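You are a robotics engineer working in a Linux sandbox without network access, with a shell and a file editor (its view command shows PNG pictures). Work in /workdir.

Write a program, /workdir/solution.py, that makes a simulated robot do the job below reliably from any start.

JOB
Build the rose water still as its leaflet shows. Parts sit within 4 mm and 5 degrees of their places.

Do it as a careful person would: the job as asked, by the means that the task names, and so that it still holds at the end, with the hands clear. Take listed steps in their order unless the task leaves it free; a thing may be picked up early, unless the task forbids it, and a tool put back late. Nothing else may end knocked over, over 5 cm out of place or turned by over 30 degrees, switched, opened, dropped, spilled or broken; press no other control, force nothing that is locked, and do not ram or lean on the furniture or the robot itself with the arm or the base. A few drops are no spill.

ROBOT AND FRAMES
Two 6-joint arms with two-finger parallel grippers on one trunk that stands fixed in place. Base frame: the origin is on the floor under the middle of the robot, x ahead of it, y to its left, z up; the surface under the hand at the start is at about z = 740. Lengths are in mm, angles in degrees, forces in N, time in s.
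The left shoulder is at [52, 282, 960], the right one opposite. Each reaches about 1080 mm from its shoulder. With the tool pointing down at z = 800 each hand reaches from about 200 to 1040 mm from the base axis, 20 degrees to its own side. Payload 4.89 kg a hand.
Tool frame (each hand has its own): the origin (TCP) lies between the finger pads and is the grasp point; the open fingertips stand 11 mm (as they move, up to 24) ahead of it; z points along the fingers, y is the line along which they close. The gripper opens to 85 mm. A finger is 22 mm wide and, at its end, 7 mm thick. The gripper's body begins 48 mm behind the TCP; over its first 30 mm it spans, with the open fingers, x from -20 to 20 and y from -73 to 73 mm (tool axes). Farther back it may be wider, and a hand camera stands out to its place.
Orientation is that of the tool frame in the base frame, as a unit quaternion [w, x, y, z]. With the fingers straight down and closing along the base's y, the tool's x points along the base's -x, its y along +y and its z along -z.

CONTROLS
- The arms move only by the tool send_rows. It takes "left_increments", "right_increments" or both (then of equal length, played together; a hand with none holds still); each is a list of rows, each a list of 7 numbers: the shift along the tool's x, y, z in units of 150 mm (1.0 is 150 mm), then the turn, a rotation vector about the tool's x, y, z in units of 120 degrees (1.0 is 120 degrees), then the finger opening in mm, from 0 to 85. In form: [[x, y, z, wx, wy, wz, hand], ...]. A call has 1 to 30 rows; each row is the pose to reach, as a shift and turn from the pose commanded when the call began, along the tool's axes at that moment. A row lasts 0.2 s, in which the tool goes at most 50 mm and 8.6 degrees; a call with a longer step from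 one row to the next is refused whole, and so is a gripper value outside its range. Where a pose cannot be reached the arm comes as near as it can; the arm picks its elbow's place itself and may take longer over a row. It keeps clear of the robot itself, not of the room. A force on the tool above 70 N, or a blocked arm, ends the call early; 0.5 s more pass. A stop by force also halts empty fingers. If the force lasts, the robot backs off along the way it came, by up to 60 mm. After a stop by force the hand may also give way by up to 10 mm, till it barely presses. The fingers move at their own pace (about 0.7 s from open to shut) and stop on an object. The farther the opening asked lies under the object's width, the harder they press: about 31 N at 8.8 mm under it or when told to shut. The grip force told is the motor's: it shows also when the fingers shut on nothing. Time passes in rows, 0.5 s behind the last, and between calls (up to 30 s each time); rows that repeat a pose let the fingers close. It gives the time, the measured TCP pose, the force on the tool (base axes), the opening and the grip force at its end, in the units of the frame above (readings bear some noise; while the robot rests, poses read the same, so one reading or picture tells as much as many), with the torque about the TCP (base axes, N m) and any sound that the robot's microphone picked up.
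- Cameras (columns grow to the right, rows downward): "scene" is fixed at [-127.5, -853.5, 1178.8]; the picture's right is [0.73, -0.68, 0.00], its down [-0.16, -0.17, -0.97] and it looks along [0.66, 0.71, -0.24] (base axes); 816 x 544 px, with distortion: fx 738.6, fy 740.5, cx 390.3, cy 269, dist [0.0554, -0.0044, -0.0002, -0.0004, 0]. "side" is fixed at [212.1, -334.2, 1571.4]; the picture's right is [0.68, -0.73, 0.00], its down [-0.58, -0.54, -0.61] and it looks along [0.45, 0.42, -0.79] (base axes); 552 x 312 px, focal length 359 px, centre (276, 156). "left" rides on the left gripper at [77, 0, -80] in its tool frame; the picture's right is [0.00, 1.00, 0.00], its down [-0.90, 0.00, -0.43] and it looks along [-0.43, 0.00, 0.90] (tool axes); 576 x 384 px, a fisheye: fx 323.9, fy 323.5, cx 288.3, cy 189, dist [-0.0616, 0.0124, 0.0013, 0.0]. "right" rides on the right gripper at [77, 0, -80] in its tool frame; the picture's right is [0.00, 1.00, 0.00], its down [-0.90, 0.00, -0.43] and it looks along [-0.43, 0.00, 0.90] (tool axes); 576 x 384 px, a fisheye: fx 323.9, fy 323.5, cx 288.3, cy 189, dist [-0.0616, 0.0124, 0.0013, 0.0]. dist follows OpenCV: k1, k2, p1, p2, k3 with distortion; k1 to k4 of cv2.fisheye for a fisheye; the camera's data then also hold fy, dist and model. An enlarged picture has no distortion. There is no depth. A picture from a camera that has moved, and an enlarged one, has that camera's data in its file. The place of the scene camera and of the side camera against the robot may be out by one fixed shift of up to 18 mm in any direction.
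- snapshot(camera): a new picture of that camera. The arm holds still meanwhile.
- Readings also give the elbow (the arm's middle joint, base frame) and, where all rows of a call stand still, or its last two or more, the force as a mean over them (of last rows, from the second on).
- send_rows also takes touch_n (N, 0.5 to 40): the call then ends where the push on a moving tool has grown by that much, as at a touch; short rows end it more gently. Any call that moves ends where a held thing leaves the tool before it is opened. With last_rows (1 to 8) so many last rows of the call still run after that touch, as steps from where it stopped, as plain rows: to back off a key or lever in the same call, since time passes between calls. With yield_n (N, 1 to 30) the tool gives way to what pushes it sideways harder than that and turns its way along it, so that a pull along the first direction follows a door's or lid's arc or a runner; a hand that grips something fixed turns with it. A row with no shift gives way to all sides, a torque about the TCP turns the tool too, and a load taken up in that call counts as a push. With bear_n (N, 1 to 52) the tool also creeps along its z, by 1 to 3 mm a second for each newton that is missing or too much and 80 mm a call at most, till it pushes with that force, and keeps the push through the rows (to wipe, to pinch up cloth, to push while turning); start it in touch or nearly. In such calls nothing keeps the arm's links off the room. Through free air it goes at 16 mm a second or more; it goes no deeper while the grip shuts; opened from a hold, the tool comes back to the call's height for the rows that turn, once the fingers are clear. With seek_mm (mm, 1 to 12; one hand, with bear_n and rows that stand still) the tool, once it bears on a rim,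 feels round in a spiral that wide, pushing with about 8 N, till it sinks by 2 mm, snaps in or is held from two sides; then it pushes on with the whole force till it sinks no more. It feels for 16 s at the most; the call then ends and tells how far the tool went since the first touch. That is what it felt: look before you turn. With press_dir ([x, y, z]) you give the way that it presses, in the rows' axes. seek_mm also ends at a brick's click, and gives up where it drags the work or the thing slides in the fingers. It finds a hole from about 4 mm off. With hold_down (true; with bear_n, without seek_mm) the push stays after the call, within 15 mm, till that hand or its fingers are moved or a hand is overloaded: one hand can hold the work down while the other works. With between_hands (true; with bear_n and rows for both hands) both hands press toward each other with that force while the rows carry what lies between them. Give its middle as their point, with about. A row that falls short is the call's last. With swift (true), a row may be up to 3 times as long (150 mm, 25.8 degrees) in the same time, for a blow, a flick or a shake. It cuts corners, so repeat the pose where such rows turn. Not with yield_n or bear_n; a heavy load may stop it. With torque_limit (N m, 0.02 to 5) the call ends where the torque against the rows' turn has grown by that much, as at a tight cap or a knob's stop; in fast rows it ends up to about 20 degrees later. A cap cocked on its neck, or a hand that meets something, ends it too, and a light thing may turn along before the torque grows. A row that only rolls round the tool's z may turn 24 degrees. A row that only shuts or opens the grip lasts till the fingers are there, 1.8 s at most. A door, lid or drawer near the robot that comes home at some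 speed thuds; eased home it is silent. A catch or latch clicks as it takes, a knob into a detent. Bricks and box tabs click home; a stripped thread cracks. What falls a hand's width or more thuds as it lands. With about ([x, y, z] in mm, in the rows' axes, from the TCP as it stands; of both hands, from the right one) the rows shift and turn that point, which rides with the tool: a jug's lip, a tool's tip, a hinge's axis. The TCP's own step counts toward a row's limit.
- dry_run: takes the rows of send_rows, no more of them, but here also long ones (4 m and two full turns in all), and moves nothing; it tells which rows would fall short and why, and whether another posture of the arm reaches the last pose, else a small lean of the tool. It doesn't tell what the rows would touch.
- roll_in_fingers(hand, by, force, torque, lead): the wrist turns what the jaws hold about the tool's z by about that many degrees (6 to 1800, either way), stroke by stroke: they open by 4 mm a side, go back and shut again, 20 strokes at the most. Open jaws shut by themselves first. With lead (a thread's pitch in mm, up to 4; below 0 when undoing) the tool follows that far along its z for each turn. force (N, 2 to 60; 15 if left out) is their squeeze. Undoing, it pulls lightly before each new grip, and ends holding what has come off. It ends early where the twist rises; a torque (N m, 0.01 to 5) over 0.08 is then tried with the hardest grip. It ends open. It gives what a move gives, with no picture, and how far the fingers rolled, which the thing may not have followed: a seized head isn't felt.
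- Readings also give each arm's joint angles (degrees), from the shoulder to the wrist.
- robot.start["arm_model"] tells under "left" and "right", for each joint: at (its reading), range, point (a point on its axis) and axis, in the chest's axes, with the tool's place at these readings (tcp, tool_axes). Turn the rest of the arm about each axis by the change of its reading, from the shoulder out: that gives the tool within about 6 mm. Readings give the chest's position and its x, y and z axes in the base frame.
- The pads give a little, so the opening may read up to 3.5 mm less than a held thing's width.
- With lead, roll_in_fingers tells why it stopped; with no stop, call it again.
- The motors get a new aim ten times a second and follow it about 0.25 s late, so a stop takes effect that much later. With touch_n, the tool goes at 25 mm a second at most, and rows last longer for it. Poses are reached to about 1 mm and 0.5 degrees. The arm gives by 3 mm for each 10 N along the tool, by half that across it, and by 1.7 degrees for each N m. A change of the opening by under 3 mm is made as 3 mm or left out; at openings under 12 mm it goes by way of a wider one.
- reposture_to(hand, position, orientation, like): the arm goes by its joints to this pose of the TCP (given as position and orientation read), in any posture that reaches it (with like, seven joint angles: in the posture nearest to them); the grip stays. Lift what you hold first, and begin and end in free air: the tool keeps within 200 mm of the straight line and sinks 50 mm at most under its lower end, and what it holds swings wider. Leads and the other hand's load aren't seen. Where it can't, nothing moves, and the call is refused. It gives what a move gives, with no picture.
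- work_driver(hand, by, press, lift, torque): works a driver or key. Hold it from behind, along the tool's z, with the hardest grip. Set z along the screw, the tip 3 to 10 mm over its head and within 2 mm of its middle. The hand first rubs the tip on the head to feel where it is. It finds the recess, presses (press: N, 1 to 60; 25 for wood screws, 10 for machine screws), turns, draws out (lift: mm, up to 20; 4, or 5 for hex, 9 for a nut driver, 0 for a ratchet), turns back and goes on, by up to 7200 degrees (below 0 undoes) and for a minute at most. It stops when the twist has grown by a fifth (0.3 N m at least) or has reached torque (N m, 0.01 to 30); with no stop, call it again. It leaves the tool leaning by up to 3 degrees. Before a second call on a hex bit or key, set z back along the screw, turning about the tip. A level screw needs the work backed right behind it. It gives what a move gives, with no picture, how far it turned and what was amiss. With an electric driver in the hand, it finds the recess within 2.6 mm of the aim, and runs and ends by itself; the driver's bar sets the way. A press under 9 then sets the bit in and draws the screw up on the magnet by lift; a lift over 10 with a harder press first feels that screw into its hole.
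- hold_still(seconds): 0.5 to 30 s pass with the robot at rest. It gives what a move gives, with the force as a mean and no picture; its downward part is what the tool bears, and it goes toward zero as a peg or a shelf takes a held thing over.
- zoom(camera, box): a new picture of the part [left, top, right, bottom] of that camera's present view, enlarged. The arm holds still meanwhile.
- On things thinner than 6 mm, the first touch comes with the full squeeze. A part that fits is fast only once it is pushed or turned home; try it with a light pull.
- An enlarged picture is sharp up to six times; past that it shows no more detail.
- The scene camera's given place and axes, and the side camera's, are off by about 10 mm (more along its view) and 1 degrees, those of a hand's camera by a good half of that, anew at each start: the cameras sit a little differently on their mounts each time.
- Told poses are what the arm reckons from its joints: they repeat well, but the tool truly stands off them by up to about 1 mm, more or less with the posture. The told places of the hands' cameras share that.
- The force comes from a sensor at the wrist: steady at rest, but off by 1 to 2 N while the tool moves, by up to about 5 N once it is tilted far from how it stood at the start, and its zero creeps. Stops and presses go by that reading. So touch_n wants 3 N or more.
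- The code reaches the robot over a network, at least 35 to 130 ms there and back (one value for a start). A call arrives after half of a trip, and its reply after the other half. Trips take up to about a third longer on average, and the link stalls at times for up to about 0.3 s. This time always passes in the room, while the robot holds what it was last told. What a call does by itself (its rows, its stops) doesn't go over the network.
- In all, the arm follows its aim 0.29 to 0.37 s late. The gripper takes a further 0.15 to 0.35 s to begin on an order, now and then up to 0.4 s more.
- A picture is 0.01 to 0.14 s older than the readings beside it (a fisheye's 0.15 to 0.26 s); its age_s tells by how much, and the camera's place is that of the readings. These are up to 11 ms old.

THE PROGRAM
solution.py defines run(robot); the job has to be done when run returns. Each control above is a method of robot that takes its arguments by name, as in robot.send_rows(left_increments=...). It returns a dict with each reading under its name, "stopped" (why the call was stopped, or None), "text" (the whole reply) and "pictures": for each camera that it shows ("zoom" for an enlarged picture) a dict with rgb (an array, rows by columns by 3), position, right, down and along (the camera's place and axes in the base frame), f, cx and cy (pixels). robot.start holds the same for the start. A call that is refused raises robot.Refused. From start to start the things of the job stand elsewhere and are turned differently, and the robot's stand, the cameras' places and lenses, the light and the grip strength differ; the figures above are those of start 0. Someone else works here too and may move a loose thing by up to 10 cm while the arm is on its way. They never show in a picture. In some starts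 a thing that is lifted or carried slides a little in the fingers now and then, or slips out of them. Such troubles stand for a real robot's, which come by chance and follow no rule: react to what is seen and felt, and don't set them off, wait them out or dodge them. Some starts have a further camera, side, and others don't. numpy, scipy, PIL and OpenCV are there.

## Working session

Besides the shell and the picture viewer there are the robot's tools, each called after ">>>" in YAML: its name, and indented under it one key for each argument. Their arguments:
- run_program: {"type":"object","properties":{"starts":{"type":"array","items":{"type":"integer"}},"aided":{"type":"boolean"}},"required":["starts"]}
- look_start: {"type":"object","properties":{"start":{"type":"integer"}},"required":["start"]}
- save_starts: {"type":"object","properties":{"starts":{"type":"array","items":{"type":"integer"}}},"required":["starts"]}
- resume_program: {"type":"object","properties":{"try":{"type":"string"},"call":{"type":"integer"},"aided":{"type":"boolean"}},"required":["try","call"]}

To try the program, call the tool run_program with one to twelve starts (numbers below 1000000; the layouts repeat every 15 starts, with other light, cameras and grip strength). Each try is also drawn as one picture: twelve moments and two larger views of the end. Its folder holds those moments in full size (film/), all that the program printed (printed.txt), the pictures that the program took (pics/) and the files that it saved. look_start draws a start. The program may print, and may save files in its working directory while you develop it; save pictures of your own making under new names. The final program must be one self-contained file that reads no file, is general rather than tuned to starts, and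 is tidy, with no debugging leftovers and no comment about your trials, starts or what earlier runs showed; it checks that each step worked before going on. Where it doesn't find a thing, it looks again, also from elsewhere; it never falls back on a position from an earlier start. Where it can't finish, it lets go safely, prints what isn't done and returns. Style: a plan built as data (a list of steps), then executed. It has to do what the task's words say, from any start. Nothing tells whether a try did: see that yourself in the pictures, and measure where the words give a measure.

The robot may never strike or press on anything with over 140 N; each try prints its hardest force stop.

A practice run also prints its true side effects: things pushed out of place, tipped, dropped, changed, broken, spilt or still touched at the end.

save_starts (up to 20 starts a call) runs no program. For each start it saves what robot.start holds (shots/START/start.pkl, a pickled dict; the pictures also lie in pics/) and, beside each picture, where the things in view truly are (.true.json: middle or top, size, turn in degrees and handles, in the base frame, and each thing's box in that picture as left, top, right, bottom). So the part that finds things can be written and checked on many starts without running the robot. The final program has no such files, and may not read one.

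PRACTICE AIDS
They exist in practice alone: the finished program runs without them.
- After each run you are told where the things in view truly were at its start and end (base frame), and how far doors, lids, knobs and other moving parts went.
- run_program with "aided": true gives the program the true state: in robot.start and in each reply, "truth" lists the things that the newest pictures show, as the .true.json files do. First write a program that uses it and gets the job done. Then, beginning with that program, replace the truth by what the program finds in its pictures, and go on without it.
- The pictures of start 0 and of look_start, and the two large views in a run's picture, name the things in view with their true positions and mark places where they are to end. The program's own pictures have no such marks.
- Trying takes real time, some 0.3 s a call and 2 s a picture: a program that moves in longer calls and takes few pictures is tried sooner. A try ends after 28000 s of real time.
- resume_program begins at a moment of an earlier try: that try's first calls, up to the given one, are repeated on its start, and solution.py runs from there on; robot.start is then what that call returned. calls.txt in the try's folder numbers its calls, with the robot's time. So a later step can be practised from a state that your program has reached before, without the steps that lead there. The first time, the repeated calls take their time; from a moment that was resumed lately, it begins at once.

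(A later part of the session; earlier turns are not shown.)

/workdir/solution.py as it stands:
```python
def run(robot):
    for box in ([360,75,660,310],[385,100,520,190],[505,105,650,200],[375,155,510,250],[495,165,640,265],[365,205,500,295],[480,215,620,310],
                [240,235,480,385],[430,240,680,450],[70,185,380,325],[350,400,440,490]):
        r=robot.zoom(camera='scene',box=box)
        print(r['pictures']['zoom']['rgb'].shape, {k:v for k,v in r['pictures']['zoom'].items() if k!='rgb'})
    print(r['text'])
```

View /workdir/pics/m1.png

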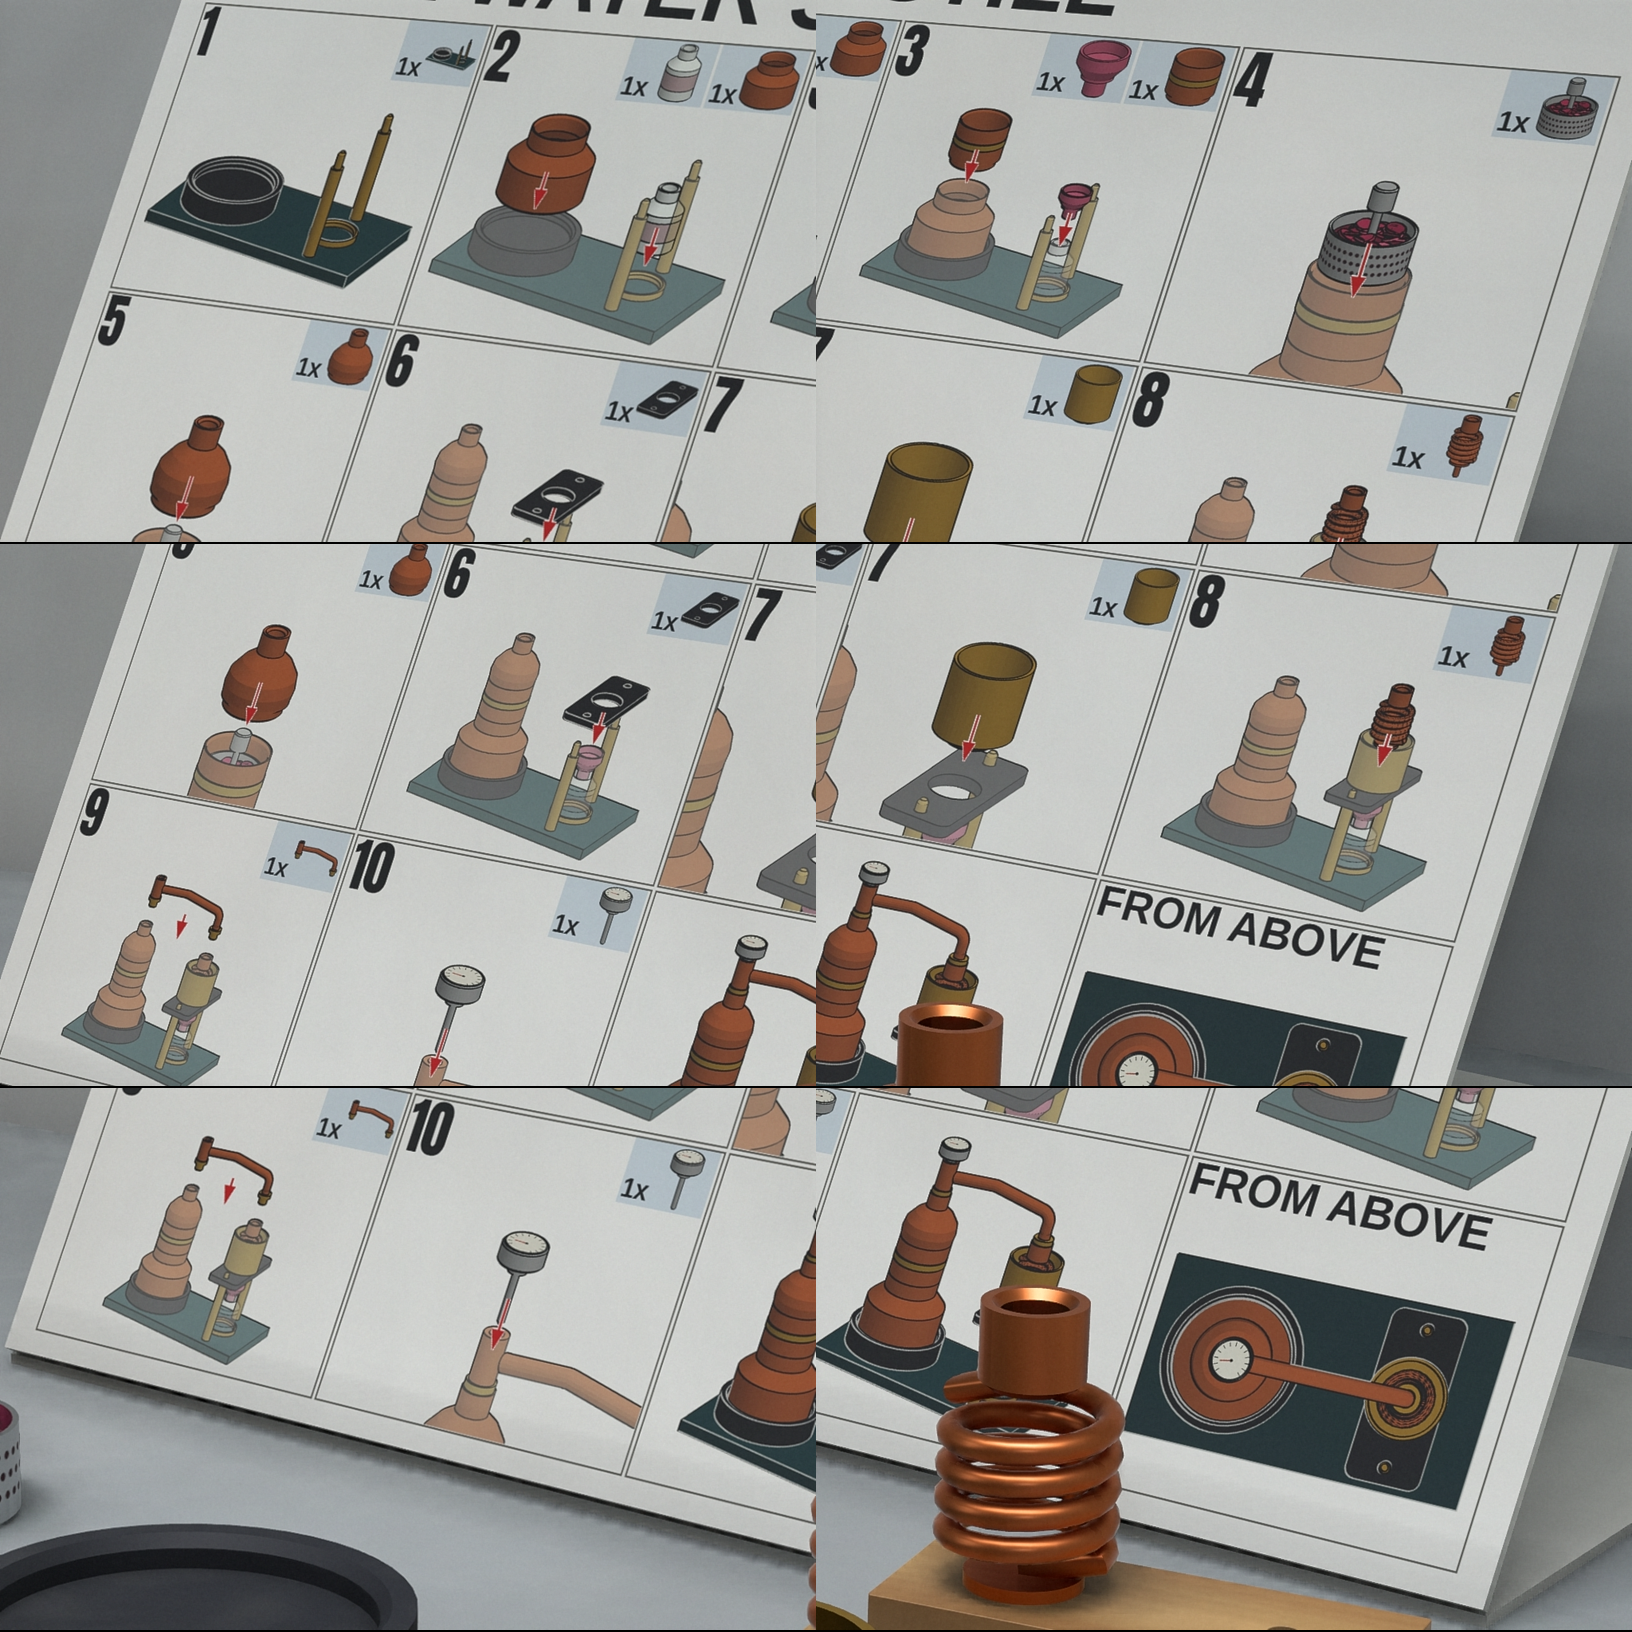

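View /workdir/pics/m2.png

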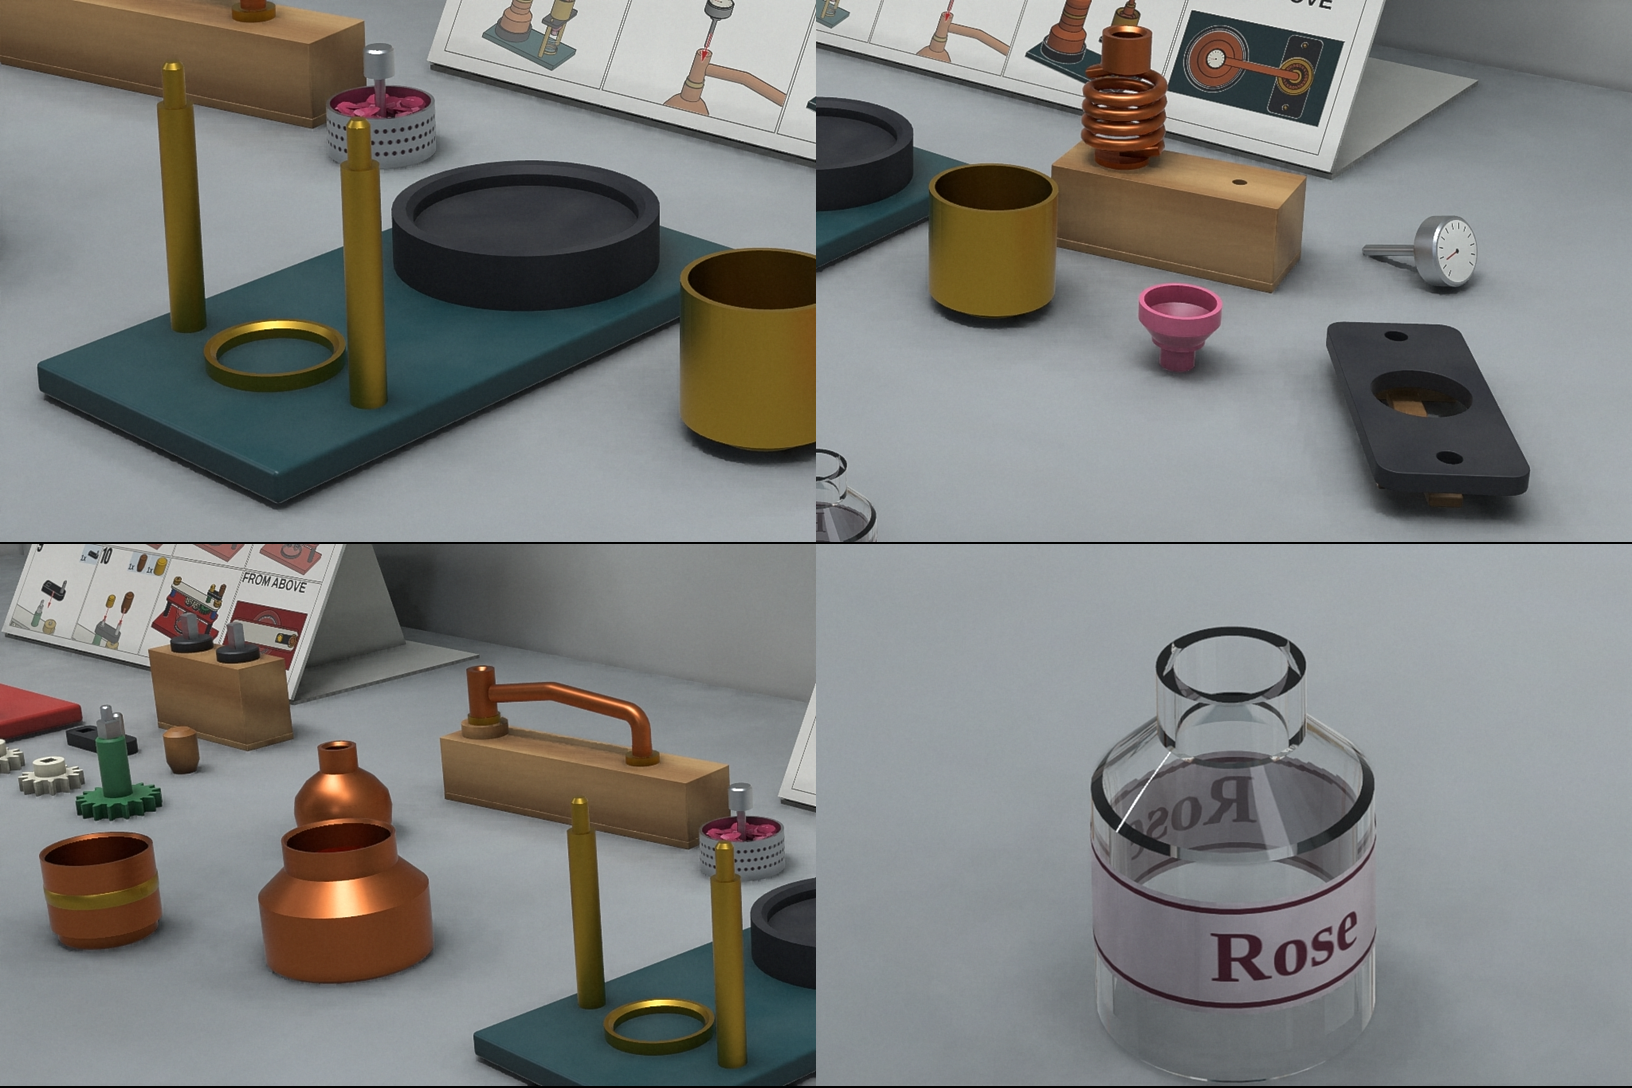

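View /workdir/runs/002_start4/film.png

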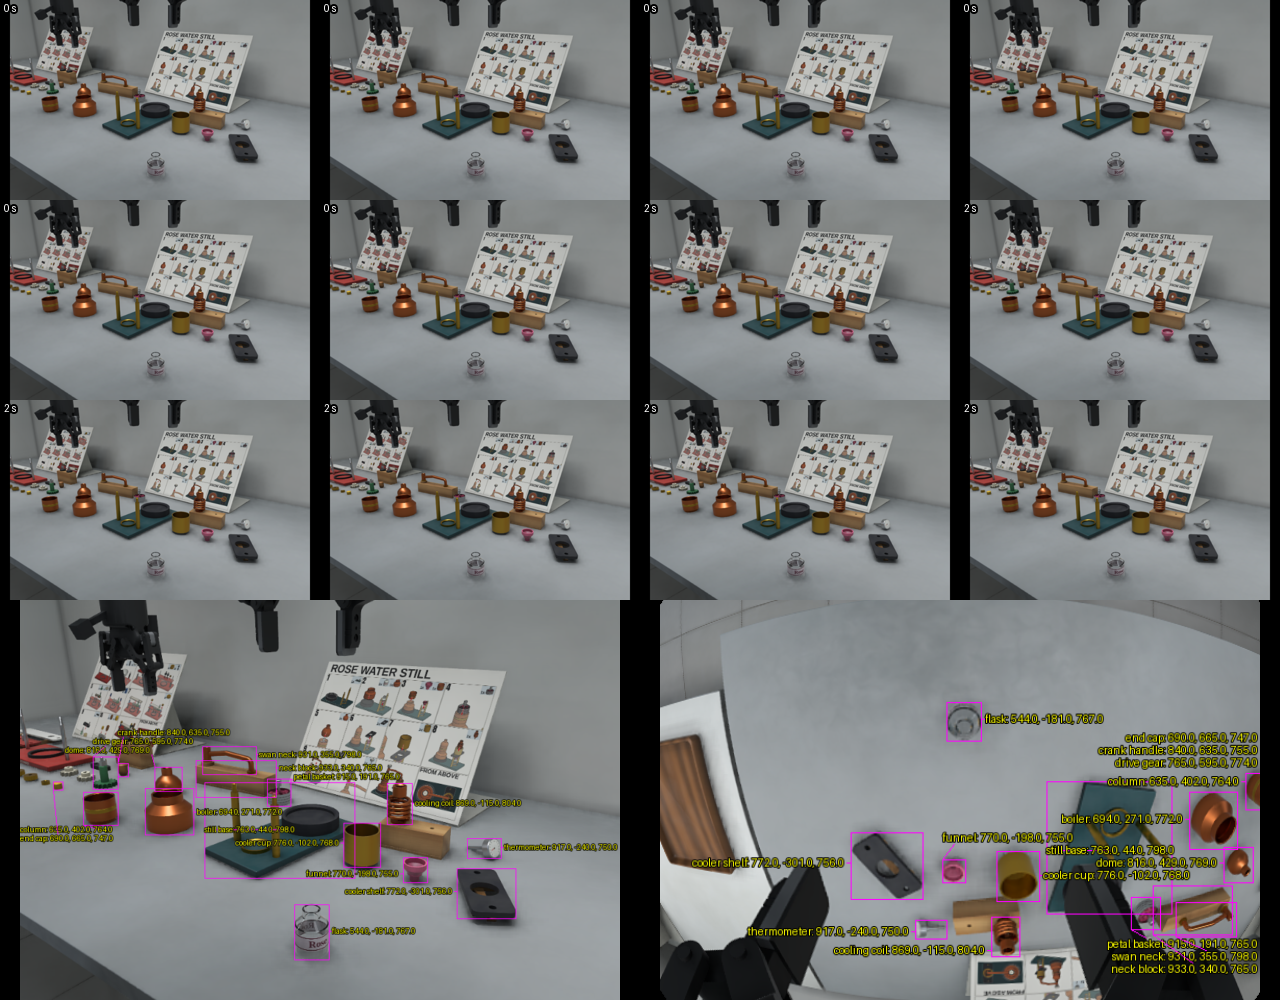

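```bash
cd /workdir && cat > tools_truth.py <<'E'
import json,glob,pickle
import numpy as np
from PIL import Image, ImageDraw
names=['still base','boiler','flask','column','funnel','petal basket','dome','cooler shelf','cooler cup','cooling coil','swan neck','thermometer','still leaflet']
W=Image.new('RGB',(5*360,3*260),'white'); D=ImageDraw.Draw(W)
for s in range(15):
    T={}
    for f in glob.glob(f'shots/{s}/pics/*.true.json'):
        for t in json.load(open(f))['things']: T[t['name']]=t
    d=pickle.load(open(f'shots/{s}/start.pkl','rb'))
    print(s,'side' in d['pictures'], np.round(d['pictures']['scene']['position']),'z',T['boiler']['foot_top_z'][0],' | '.join('%s %d,%d%s'%(n.split()[-1][:4],*T[n]['centre'][:2],(' y%d'%T[n]['yaw']) if n in('still base','cooler shelf','swan neck','thermometer','still leaflet') else '') for n in names if n in T))
    ox,oy=(s%5)*360+180,(s//5)*260+250
    P=lambda x,y:(ox-y*0.28,oy-(x-300)*0.28)
    D.rectangle([ox-180,oy-250,ox+179,oy+9],outline='black'); D.text((ox-175,oy-245),str(s),fill='black')
    for n,t in T.items():
        c=t['centre'];sx,sy,_=t['size'];a=np.radians(t['yaw'])
        if abs(c[1])>620: continue
        if sx==sy and n!='thermometer':
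            p=P(*c[:2]);r=sx*0.14;D.ellipse([p[0]-r,p[1]-r,p[0]+r,p[1]+r],outline='red')
        else:
            D.polygon([P(c[0]+u*sx/2*np.cos(a)-v*sy/2*np.sin(a),c[1]+u*sx/2*np.sin(a)+v*sy/2*np.cos(a)) for u,v in((1,1),(1,-1),(-1,-1),(-1,1))],outline='blue')
        if 'block' not in n and 'rest' not in n: D.text(P(*c[:2]),n.split()[-1][:4],fill='black')
W.save('pics/m1.png')
E
python3 tools_truth.py
```

```text
0 True [-128. -854. 1179.] z 740.0 base 747,101 y-78 | boil 559,336 | flas 903,134 | colu 688,404 | funn 629,-248 | bask 564,151 | dome 677,301 | shel 629,-132 y-107 | cup 542,-21 | coil 889,-134 | neck 862,370 y-105 | ther 822,-114 y-5
1 True [ 190.  756. 1238.] z 740.0 base 619,-12 y-88 | boil 524,226 | flas 418,29 | colu 388,299 | funn 493,-87 | bask 909,219 | dome 691,401 | shel 679,-386 y-121 | cup 415,-151 | coil 708,-227 | neck 687,259 y-87 | ther 549,-377 y-167 | leaf 903,-111 y-94
2 True [ 152.  694. 1189.] z 740.0 base 616,-99 y138 | boil 693,176 | flas 525,94 | colu 736,407 | funn 779,-308 | bask 635,304 | dome 732,311 | shel 662,-319 y-64 | cup 908,-260 | coil 799,-120 | neck 883,285 y-100 | ther 791,-369 y-5
3 True [ 509. -643. 1120.] z 740.0 base 875,139 y-88 | boil 725,301 | flas 657,-30 | colu 842,363 | funn 706,78 | bask 883,537 | dome 793,466 | shel 805,-199 y-101 | cup 613,58 | coil 916,-78 | neck 991,449 y-90 | ther 711,161 y-130
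4 True [ 129. -498. 1140.] z 740.0 base 763,44 y175 | boil 694,271 | flas 544,-181 | colu 635,402 | funn 770,-198 | bask 915,191 | dome 816,429 | shel 772,-301 y-57 | cup 776,-102 | coil 869,-115 | neck 931,355 y-85 | ther 917,-240 y-15
5 True [  88.  524. 1291.] z 740.0 base 836,6 y-84 | boil 655,176 | flas 673,-160 | colu 566,375 | funn 616,-47 | bask 611,47 | dome 1030,251 | shel 853,-373 y-117 | cup 645,-437 | coil 895,-178 | neck 846,305 y-95 | ther 743,-325 y-63
6 True [ 462. -816. 1168.] z 740.0 base 586,-172 y175 | boil 518,259 | flas 523,-292 | colu 833,117 | funn 895,-91 | bask 675,293 | dome 680,-9 | shel 687,-377 y-92 | cup 794,-4 | coil 782,-156 | neck 859,299 y-102 | ther 894,-203 y3
7 True [ 220.  845. 1190.] z 740.0 base 906,135 y85 | boil 732,341 | flas 702,51 | colu 642,458 | funn 675,158 | bask 770,190 | dome 1107,430 | shel 774,-104 y-73 | cup 1064,-162 | coil 892,-59 | neck 928,462 y-57 | ther 620,56 y-45
8 True [ 236.  842. 1175.] z 740.0 base 721,66 y165 | boil 708,351 | flas 555,-108 | colu 502,137 | funn 869,-138 | bask 693,489 | dome 545,443 | shel 613,-240 y-93 | cup 935,-280 | coil 755,-83 | neck 890,302 y-97 | ther 737,-309 y61
9 True [ 312.  970. 1165.] z 740.0 base 704,199 y-179 | boil 662,378 | flas 844,39 | colu 1017,389 | funn 739,49 | bask 626,547 | dome 760,341 | shel 794,-242 y-98 | cup 617,-14 | coil 809,-58 | neck 865,420 y-90 | ther 572,-162 y-125
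10 True [  492. -1167.  1363.] z 740.0 base 770,-31 y-177 | boil 787,135 | flas 1000,141 | colu 605,256 | funn 960,-407 | bask 716,244 | dome 783,393 | shel 661,-288 y-117 | cup 771,-169 | coil 1037,-199 | neck 935,321 y-82 | ther 915,-303 y-15
11 True [  64. -490. 1071.] z 740.0 base 849,92 y-89 | boil 695,73 | flas 756,-123 | colu 734,328 | funn 689,-198 | bask 652,272 | dome 810,448 | shel 791,-258 y-95 | cup 638,-45 | coil 917,-92 | neck 907,355 y-95 | ther 946,-232 y-106
12 True [ -50. -997. 1139.] z 740.0 base 849,89 y-83 | boil 783,372 | flas 572,-88 | colu 678,177 | funn 657,-32 | bask 544,221 | dome 686,519 | shel 654,-225 y-93 | cup 962,-268 | coil 851,-114 | neck 932,401 y-92 | ther 808,-280 y118
13 True [-207.  940. 1360.] z 740.0 base 755,93 y-90 | boil 588,490 | flas 637,-59 | colu 531,188 | funn 563,-102 | bask 635,324 | dome 867,217 | shel 590,-251 y-97 | cup 740,-327 | coil 830,-145 | neck 791,394 y-61 | ther 564,-35 y-136
14 True [ 354.  749. 1079.] z 740.0 base 878,-5 y68 | boil 743,215 | flas 617,-25 | colu 614,257 | funn 796,-198 | bask 860,321 | dome 710,107 | shel 792,-341 y-86 | cup 1009,-326 | coil 899,-193 | neck 979,305 y-86 | ther 644,-177 y26
```

View /workdir/pics/m1.png

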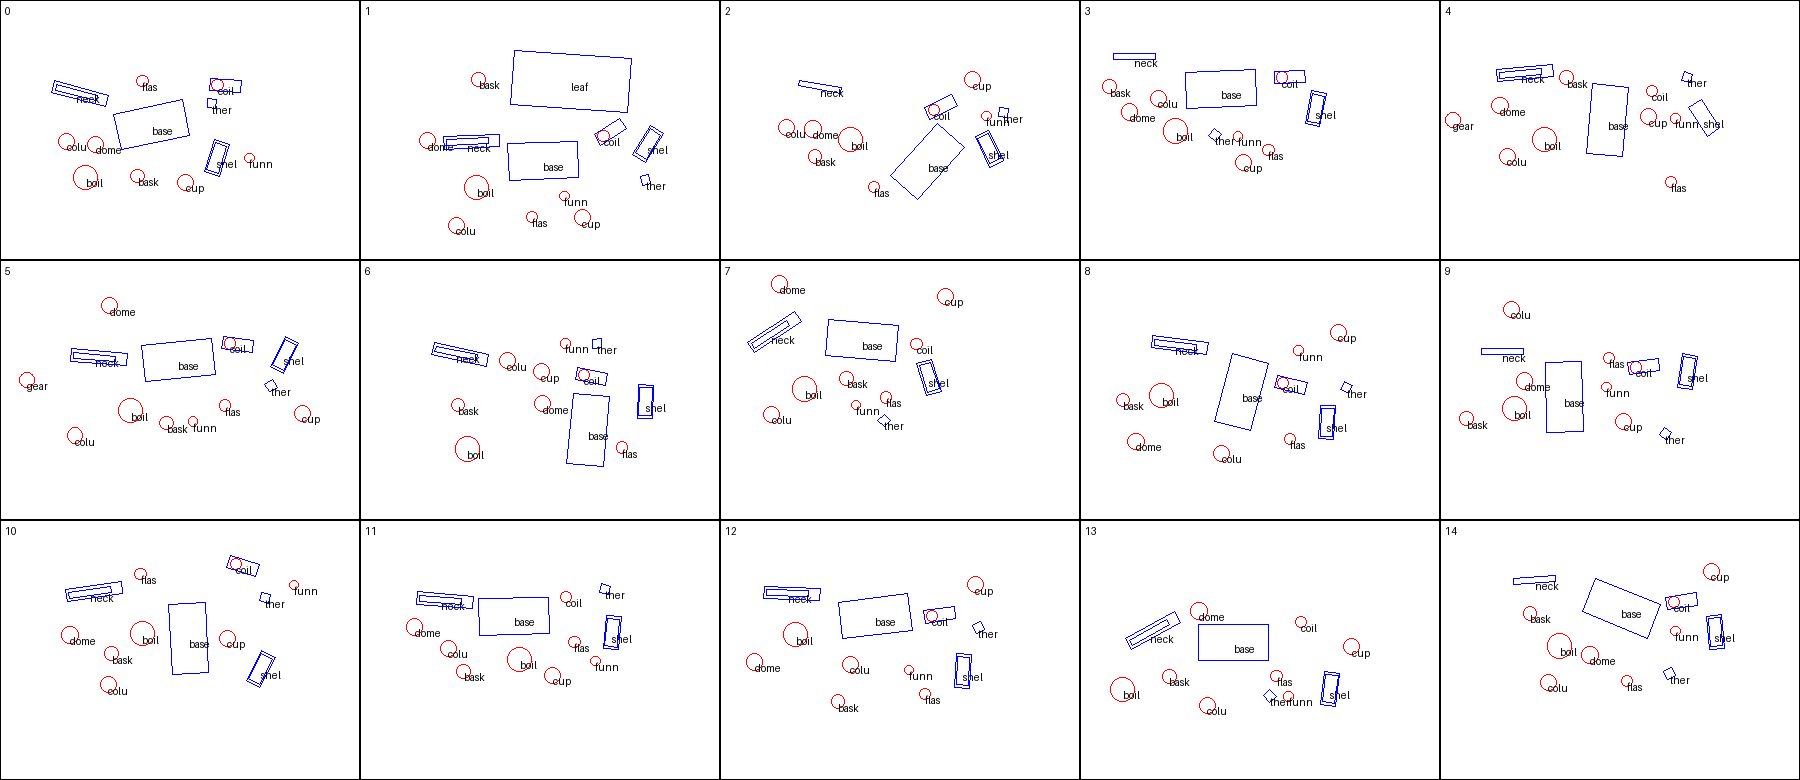

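```bash
cd /workdir && python3 -c "
import pickle, numpy as np
for s in range(15):
    d=pickle.load(open(f'shots/{s}/start.pkl','rb'))
    m=d['arm_model']
    p=d['pictures']['left']
    print(s,d['chest position'],m['left']['point'][0],m['right']['point'][0],d['left_position'],d['left_orientation'],d['left_joint angles'],p['f'],p['rgb'].shape,p.get('model'))
"; python3 -c "
from PIL import Image
W=Image.new('RGB',(816*2,544*2))
for i,s in enumerate([7,9,10,14]):
    W.paste(Image.open(f'shots/{s}/pics/000_scene.png'),((i%2)*816,(i//2)*544))
W.save('pics/m1.png')
"
```

```text
0 [0.1, -0.0, 960.0] [60.0, 420.0, 0.0] [60.0, -420.0, 0.0] [678.4, 250.5, 1057.2] [0.0, 0.0, 1.0, -0.001] [3.2, 19.2, 0.0, 79.9, 99.2, 89.9, 3.3] 323.9 (384, 576, 3) fisheye
1 [-0.0, 0.0, 960.0] [60.0, 420.0, 0.0] [60.0, -420.0, 0.0] [531.4, 178.1, 1055.8] [-0.001, -0.001, 1.0, 0.001] [12.5, 4.2, 0.0, 98.5, 102.5, 90.0, 12.6] 323.9 (384, 576, 3) fisheye
2 [-0.1, -0.1, 960.0] [60.0, 420.0, 0.0] [60.0, -420.0, 0.0] [527.2, 190.1, 1045.3] [0.0, 0.0, 1.0, 0.0] [11.3, 3.2, 0.0, 101.1, 104.3, 90.0, 11.3] 323.9 (384, 576, 3) fisheye
3 [0.1, -0.1, 960.1] [60.0, 420.0, 0.0] [60.0, -420.0, 0.0] [649.3, 474.3, 1077.3] [0.0, 0.0, 1.0, 0.0] [-18.4, 12.0, 0.0, 86.2, 98.2, 90.0, -18.4] 323.9 (384, 576, 3) fisheye
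4 [0.2, -0.1, 960.0] [60.0, 420.0, 0.0] [60.0, -420.0, 0.0] [692.0, 328.9, 993.9] [0.0, 0.0, 1.0, 0.0] [-3.9, 20.9, 0.0, 87.1, 108.0, 90.0, -3.9] 323.9 (384, 576, 3) fisheye
5 [0.1, 0.0, 959.9] [60.0, 420.0, 0.0] [60.0, -420.0, 0.0] [623.6, 269.4, 984.2] [0.0, 0.0, 1.0, 0.0] [1.7, 14.2, 0.0, 97.7, 111.9, 90.0, 1.7] 323.9 (384, 576, 3) fisheye
6 [-0.0, 0.1, 959.9] [60.0, 420.0, 0.0] [60.0, -420.0, 0.0] [599.4, 135.7, 1074.8] [-0.001, 0.001, 1.0, -0.001] [15.1, 14.5, 0.0, 83.4, 97.9, 89.9, 15.0] 323.9 (384, 576, 3) fisheye
7 [-0.0, -0.1, 959.9] [60.0, 420.0, 0.0] [60.0, -420.0, 0.0] [635.3, 376.1, 1070.1] [0.001, 0.0, 1.0, 0.0] [-9.1, 10.0, 0.0, 89.8, 99.9, 90.0, -9.1] 323.9 (384, 576, 3) fisheye
8 [0.0, 0.0, 960.2] [60.0, 420.0, 0.0] [60.0, -420.0, 0.0] [568.7, 269.7, 1057.1] [0.0, 0.001, 1.0, -0.001] [1.8, 4.1, 0.0, 98.4, 102.5, 89.9, 1.7] 323.9 (384, 576, 3) fisheye
9 [-0.0, -0.1, 960.1] [60.0, 420.0, 0.0] [60.0, -420.0, 0.0] [488.8, 457.0, 1072.6] [0.0, 0.0, 1.0, 0.0] [-23.1, -10.6, 0.0, 109.8, 99.2, 90.0, -23.1] 323.9 (384, 576, 3) fisheye
10 [-0.1, 0.0, 959.8] [60.0, 420.0, 0.0] [60.0, -420.0, 0.0] [588.7, 195.8, 1011.1] [-0.001, 0.001, 1.0, 0.001] [9.5, 11.7, 0.0, 96.6, 108.2, 90.0, 9.5] 323.9 (384, 576, 3) fisheye
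11 [0.0, 0.0, 960.1] [60.0, 420.0, 0.0] [60.0, -420.0, 0.0] [659.4, 271.4, 1025.9] [0.0, 0.0, 1.0, 0.0] [1.4, 16.9, 0.0, 87.7, 104.6, 90.0, 1.4] 323.9 (384, 576, 3) fisheye
12 [-0.2, 0.2, 960.0] [60.0, 420.0, 0.0] [60.0, -420.0, 0.0] [609.0, 377.8, 1023.3] [0.0, 0.0, 1.0, 0.0] [-9.7, 8.0, 0.0, 99.1, 107.2, 89.9, -9.7] 323.9 (384, 576, 3) fisheye
13 [-0.1, 0.0, 960.1] [60.0, 420.0, 0.0] [60.0, -420.0, 0.0] [697.2, 359.4, 999.3] [0.0, 0.0, 1.0, 0.0] [-6.7, 20.8, 0.0, 86.3, 107.2, 90.0, -6.7] 323.9 (384, 576, 3) fisheye
14 [0.2, -0.1, 960.1] [60.0, 420.0, 0.0] [60.0, -420.0, 0.0] [518.9, 212.0, 1020.6] [0.001, 0.001, 1.0, 0.0] [8.9, 1.8, 0.0, 106.4, 108.3, 90.0, 8.9] 323.9 (384, 576, 3) fisheye
```

View /workdir/pics/m1.png

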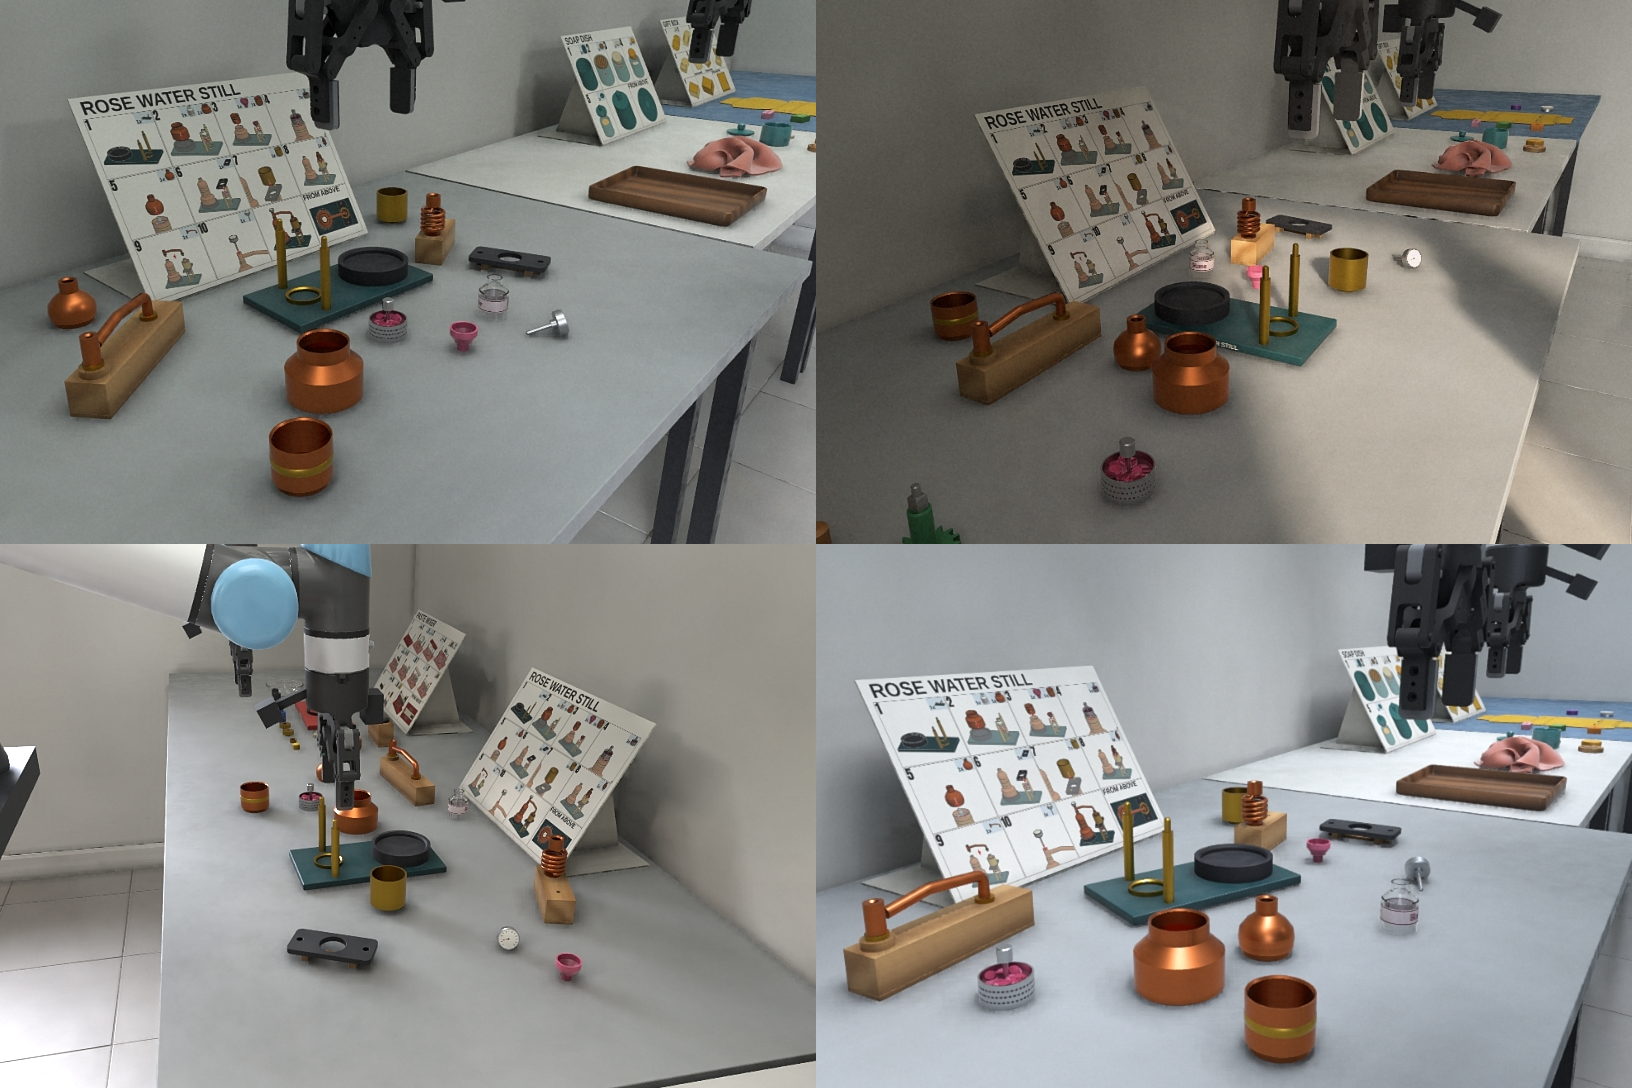

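```bash
mkdir -p /workdir/src /workdir/dev && cd /workdir && cat > dev/kin0.py <<'E'
import pickle, numpy as np
from scipy.spatial.transform import Rotation as Rot
for s in (0,3,9):
  d=pickle.load(open(f'shots/{s}/start.pkl','rb'))
  for side in('left','right'):
    m=d['arm_model'][side]
    P=np.array(m['point']);A=np.array(m['axis']);q=np.array(m['at']);t=np.array(m['tcp']);X=np.array(m['tool_axes'])
    for i in range(6,-1,-1):
        if not A[i].any(): continue
        R=Rot.from_rotvec(-np.radians(q[i])*A[i]/np.linalg.norm(A[i])).as_matrix()
        P[i+1:]=(P[i+1:]-P[i])@R.T+P[i];A[i+1:]=A[i+1:]@R.T;t=R@(t-P[i])+P[i];X=X@R.T
    print(s,side,np.round(P,1).tolist(),np.round(A,2).tolist(),np.round(t,1),np.round(X,2).tolist())
E
python3 dev/kin0.py
cat > dev/ex1.py <<'E'
import numpy as np, time, pickle
from scipy.spatial.transform import Rotation as Rot
def pose(r,h):
    w,x,y,z=r[h+'_orientation']; return np.array(r[h+'_position'],float),Rot.from_quat([x,y,z,w]).as_matrix()
DOWN=np.diag([-1.,1,-1])
def ori(yaw,tilt=0,roll=0):
    return Rot.from_euler('z',yaw,degrees=True).as_matrix()@Rot.from_euler('y',-tilt,degrees=True).as_matrix()@DOWN@Rot.from_euler('z',roll,degrees=True).as_matrix()
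class B:
    def __init__(s,robot): s.robot=robot; s.r=robot.start
    def move(s,h,p,R,w=85,**kw):
        p0,R0=pose(s.r,h); d=R0.T@(np.array(p)-p0); v=Rot.from_matrix(R0.T@R).as_rotvec(degrees=True)
        n=int(max(1,np.ceil(np.linalg.norm(d)/40),np.ceil(np.linalg.norm(v)/8)))
        rows=[[*(d*k/n/150),*(v*k/n/120),w] for k in range(1,n+1)]
        t=time.time()
        s.r=s.robot.send_rows(**{h+'_increments':rows+[rows[-1]]},**kw)
        p1,R1=pose(s.r,h)
        print('move',n,'dt %.1f'%(time.time()-t),'t',s.r['time'],'err',np.round(p1-p,1),np.round(Rot.from_matrix(R1@R.T).as_rotvec(degrees=True),2),s.r['stopped'],list(s.r.get('pictures',{})),s.r[h+'_joint angles'])
def run(robot):
    b=B(robot)
    b.move('left',[600,250,1050],ori(0,-25))
    print(b.r['text'])
    t=time.time(); r=robot.snapshot(camera='left'); print(time.time()-t, r['text'])
    print({k:v for k,v in r['pictures']['left'].items() if k!='rgb'})
    t=time.time(); r=robot.zoom(camera='left',box=[144,96,432,288]); print(time.time()-t, r['text'])
    print({k:v for k,v in r['pictures']['zoom'].items() if k!='rgb'},r['pictures']['zoom']['rgb'].shape)
    r=robot.zoom(camera='left',box=[0,0,576,384]); print({k:v for k,v in r['pictures']['zoom'].items() if k!='rgb'},r['pictures']['zoom']['rgb'].shape)
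    r=robot.zoom(camera='left',box=[0,0,288,192]); print({k:v for k,v in r['pictures']['zoom'].items() if k!='rgb'},r['pictures']['zoom']['rgb'].shape)
    r=robot.zoom(camera='left',box=[400,200,500,300]); print({k:v for k,v in r['pictures']['zoom'].items() if k!='rgb'},r['pictures']['zoom']['rgb'].shape)
    b.move('left',[600,250,1050],ori(0,-25))
    b.move('left',[700,150,950],ori(60,0))
    b.move('left',[700,150,950],ori(60,0))
    b.move('left',[701,150,950],ori(60,0))
    print(robot.hold_still(seconds=1)['text'])
    b.move('left',[800,150,950],ori(-20,30))
    print(robot.dry_run(left_increments=[[0,0,2,0,0,0,85]])['text'])
    print(b.r.get('truth'))
E
cp dev/ex1.py solution.py
```

```text
0 left [[60.0, 420.0, 0.0], [60.0, 282.0, 0.0], [60.0, 282.0, 0.0], [60.0, 413.0, 425.0], [59.9, 413.0, 816.9], [60.0, 286.0, 816.9], [160.0, 186.0, 816.9]] [[0.0, 0.0, -1.0], [0.0, 1.0, 0.0], [0.0, 0.0, 0.0], [0.0, 1.0, -0.0], [-0.0, -1.0, 0.0], [1.0, -0.0, 0.0], [0.0, 1.0, 0.0]] [160.   43.9 817. ] [[-1.0, 0.0, 0.0], [-0.0, 0.0, -1.0], [-0.0, -1.0, -0.0]]
0 right [[60.0, -420.0, 0.0], [60.0, -282.0, 0.0], [60.0, -282.0, 0.0], [60.0, -413.0, 425.0], [59.9, -412.9, 817.0], [59.9, -286.0, 817.0], [159.9, -185.9, 817.0]] [[0.0, 0.0, 1.0], [0.0, 1.0, 0.0], [0.0, 0.0, 0.0], [0.0, 1.0, 0.0], [-0.0, -1.0, -0.0], [-1.0, 0.0, -0.0], [0.0, 1.0, -0.0]] [160.  -43.9 817. ] [[-1.0, 0.0, -0.0], [-0.0, 0.0, 1.0], [0.0, 1.0, -0.0]]
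3 left [[60.0, 420.0, 0.0], [60.0, 282.0, 0.0], [60.0, 282.0, 0.0], [60.0, 413.0, 425.0], [60.1, 413.0, 817.0], [60.0, 286.0, 817.0], [160.0, 186.0, 817.0]] [[0.0, 0.0, -1.0], [0.0, 1.0, 0.0], [0.0, 0.0, 0.0], [0.0, 1.0, 0.0], [-0.0, -1.0, -0.0], [1.0, -0.0, -0.0], [0.0, 1.0, 0.0]] [160.   43.9 816.9] [[-1.0, 0.0, 0.0], [-0.0, 0.0, -1.0], [-0.0, -1.0, -0.0]]
3 right [[60.0, -420.0, 0.0], [60.0, -282.0, 0.0], [60.0, -282.0, 0.0], [60.0, -413.0, 425.0], [59.9, -413.0, 816.9], [60.0, -286.0, 816.9], [159.9, -186.0, 817.0]] [[0.0, 0.0, 1.0], [-0.0, 1.0, 0.0], [0.0, 0.0, 0.0], [-0.0, 1.0, 0.0], [0.0, -1.0, -0.0], [-1.0, -0.0, -0.0], [-0.0, 1.0, -0.0]] [159.9 -44.  816.9] [[-1.0, -0.0, 0.0], [0.0, 0.0, 1.0], [-0.0, 1.0, -0.0]]
9 left [[60.0, 420.0, 0.0], [60.0, 282.0, 0.0], [60.0, 282.0, 0.0], [60.0, 412.9, 425.0], [60.0, 413.0, 817.0], [60.1, 286.0, 817.0], [160.0, 185.9, 817.0]] [[0.0, 0.0, -1.0], [-0.0, 1.0, 0.0], [0.0, 0.0, 0.0], [-0.0, 1.0, -0.0], [0.0, -1.0, -0.0], [1.0, 0.0, 0.0], [-0.0, 1.0, -0.0]] [160.1  43.9 816.9] [[-1.0, -0.0, 0.0], [-0.0, -0.0, -1.0], [0.0, -1.0, 0.0]]
9 right [[60.0, -420.0, 0.0], [60.0, -282.0, 0.0], [60.0, -282.0, 0.0], [60.0, -413.0, 425.0], [60.0, -413.0, 817.0], [60.0, -286.1, 817.0], [160.0, -186.0, 817.0]] [[0.0, 0.0, 1.0], [-0.0, 1.0, 0.0], [0.0, 0.0, 0.0], [-0.0, 1.0, -0.0], [0.0, -1.0, -0.0], [-1.0, -0.0, 0.0], [-0.0, 1.0, -0.0]] [160.1 -44.  816.9] [[-1.0, -0.0, 0.0], [0.0, 0.0, 1.0], [-0.0, 1.0, -0.0]]
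```

>>> run_program:
  starts: [0]

```text
start 0: the program ran to its end; ended at 13 s after 13 calls; force stops 0; side effects: none; picture: runs/003_start0/film.png
truly, at the start (base frame, mm): still base middle [747.0, 101.0, 798.0], turned -78.0 degrees; boiler middle [559.0, 336.0, 772.0], turned -79.0 degrees; column middle [688.0, 404.0, 764.0], turned -94.0 degrees; petal basket middle [564.0, 151.0, 765.0], turned 56.0 degrees; dome middle [677.0, 301.0, 769.0], turned -76.0 degrees; flask middle [903.0, 134.0, 767.0], turned -128.0 degrees; funnel middle [629.0, -248.0, 755.0], turned 135.0 degrees; cooler shelf middle [629.0, -132.0, 756.0], turned -107.0 degrees; cooler cup middle [542.0, -21.0, 768.0], turned -58.0 degrees; cooling coil middle [889.0, -134.0, 804.0], turned -94.0 degrees; thermometer middle [822.0, -114.0, 750.0], turned -5.0 degrees; swan neck middle [862.0, 370.0, 798.0], turned -105.0 degrees; shelf rest middle [629.0, -132.0, 746.0], turned -107.0 degrees; neck block middle [858.0, 356.0, 765.0], turned -105.0 degrees; coil block middle [887.0, -162.0, 761.0], turned -94.0 degrees; tray middle [620.0, -685.0, 754.0], turned -90.0 degrees
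truly, at the end (base frame, mm): still base middle [747.0, 101.0, 798.0], turned -78.0 degrees; boiler middle [559.0, 336.0, 772.0], turned -79.0 degrees; column middle [688.0, 404.0, 764.0], turned -94.0 degrees; petal basket middle [564.0, 151.0, 765.0], turned 56.0 degrees; dome middle [677.0, 301.0, 769.0], turned -76.0 degrees; flask middle [903.0, 134.0, 767.0], turned -128.0 degrees; funnel middle [629.0, -248.0, 755.0], turned 135.0 degrees; cooler shelf middle [629.0, -132.0, 756.0], turned -107.0 degrees; cooler cup middle [542.0, -21.0, 768.0], turned -58.0 degrees; cooling coil middle [889.0, -134.0, 804.0], turned -94.0 degrees; thermometer middle [822.0, -114.0, 750.0], turned -5.0 degrees; swan neck middle [862.0, 370.0, 798.0], turned -105.0 degrees; still leaflet middle [1047.0, 122.0, 873.0], turned -91.0 degrees; neck block middle [858.0, 356.0, 765.0], turned -105.0 degrees; shelf rest middle [629.0, -132.0, 746.0], turned -107.0 degrees; coil block middle [887.0, -162.0, 761.0], turned -94.0 degrees
0616,  0.0124,  0.0013,  0.    ]), 'model': 'fisheye', 'age_s': 0.226}
0.6370546817779541 1.76 times; it has an f, cx and cy of its own
{'position': array([ 564.8,  252. , 1154.7]), 'right': array([ 7.0e-04,  1.0e+00, -1.2e-03]), 'down': array([ 1.0e+00, -7.0e-04,  8.9e-03]), 'along': array([ 0.0089, -0.0012, -1.    ]), 'f': 571.2, 'cx': 288.5, 'cy': 281.3, 'age_s': 0.219} (576, 576, 3)
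{'position': array([ 564.7,  252. , 1154.8]), 'right': array([ 7.0e-04,  1.0e+00, -1.2e-03]), 'down': array([ 1.0e+00, -7.0e-04,  8.9e-03]), 'along': array([ 0.0089, -0.0012, -1.    ]), 'f': 134.3, 'cx': 287.8, 'cy': 287.8, 'age_s': 0.223} (576, 576, 3)
{'position': array([ 564.7,  252. , 1154.8]), 'right': array([ 7.0e-04,  1.0e+00, -1.2e-03]), 'down': array([ 1.0e+00, -7.0e-04,  8.9e-03]), 'along': array([ 0.0089, -0.0012, -1.    ]), 'f': 266.9, 'cx': 572.1, 'cy': 572.1, 'age_s': 0.216} (576, 576, 3)
{'position': array([ 564.7,  252. , 1154.8]), 'right': array([ 7.0e-04,  1.0e+00, -1.2e-03]), 'down': array([ 1.0e+00, -7.0e-04,  8.9e-03]), 'along': array([ 0.0089, -0.0012, -1.    ]), 'f': 1193.8, 'cx': -432.7, 'cy': 1.7, 'age_s': 0.22} (576, 576, 3)
move 1 dt 0.7 t 3.2 err [ 0.1 -1.  -0.1] [-0.14 -0.04 -0.09] None [] [3.2, 23.6, 0.0, 71.9, 70.6, 88.6, 2.9]
move 9 dt 1.5 t 5.9 err [ 0.1  1.3 -0.6] [ 0.   0.  -0.1] None [] [11.6, 30.1, 0.0, 80.2, 110.4, 90.0, 71.6]
move 1 dt 1.0 t 7.0 err [-0.1  0.   0.6] [-0.1  -0.06 -0.1 ] None [] [11.7, 30.2, 0.0, 80.0, 110.2, 89.9, 71.6]
move 1 dt 0.6 t 8.1 err [ 0.5  0.  -0.5] [0.24 0.27 0.41] None [] [11.8, 30.6, 0.0, 79.3, 109.5, 90.2, 72.2]
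time: 9.7
left_position: [701.5, 150.0, 949.6]
left_orientation: [-0.001, -0.503, 0.864, 0.003]
left_contact_force: [-0.5, 0.3, -0.1]
left_mean force: [-0.39, 0.3, -0.1]
left_moment: [-0.03, -0.06, 0.01]
left_width: 85.2
left_grasp_force: 0.1
left_joint angles: [11.8, 30.6, 0.0, 79.3, 109.5, 90.2, 72.2]
left_elbow: [269.8, 368.9, 1325.8]
right_position: [623.2, -327.0, 999.4]
right_orientation: [0.0, 0.0, 1.0, 0.0]
right_contact_force: [-0.1, 0.5, 0.0]
right_mean force: [-0.13, 0.26, 0.15]
right_moment: [-0.07, -0.01, 0.0]
right_width: 85.2
right_grasp_force: 0.0
right_joint angles: [-4.2, 11.8, 0.0, 98.3, 110.1, 90.0, -4.2]
right_elbow: [146.8, -419.3, 1376.0]
chest position: [0.1, -0.0, 960.0]
chest axes: [[1.0, 0.0, 0.0], [0.0, 1.0, 0.0], [0.0, 0.0, 1.0]]
move 11 dt 1.6 t 12.8 err [-0.3 -0.2  0.1] [ 0.26 -0.18 -0.19] None [] [8.6, 33.1, 0.0, 88.5, 151.3, 84.5, -10.3]
every row is in reach
None
```

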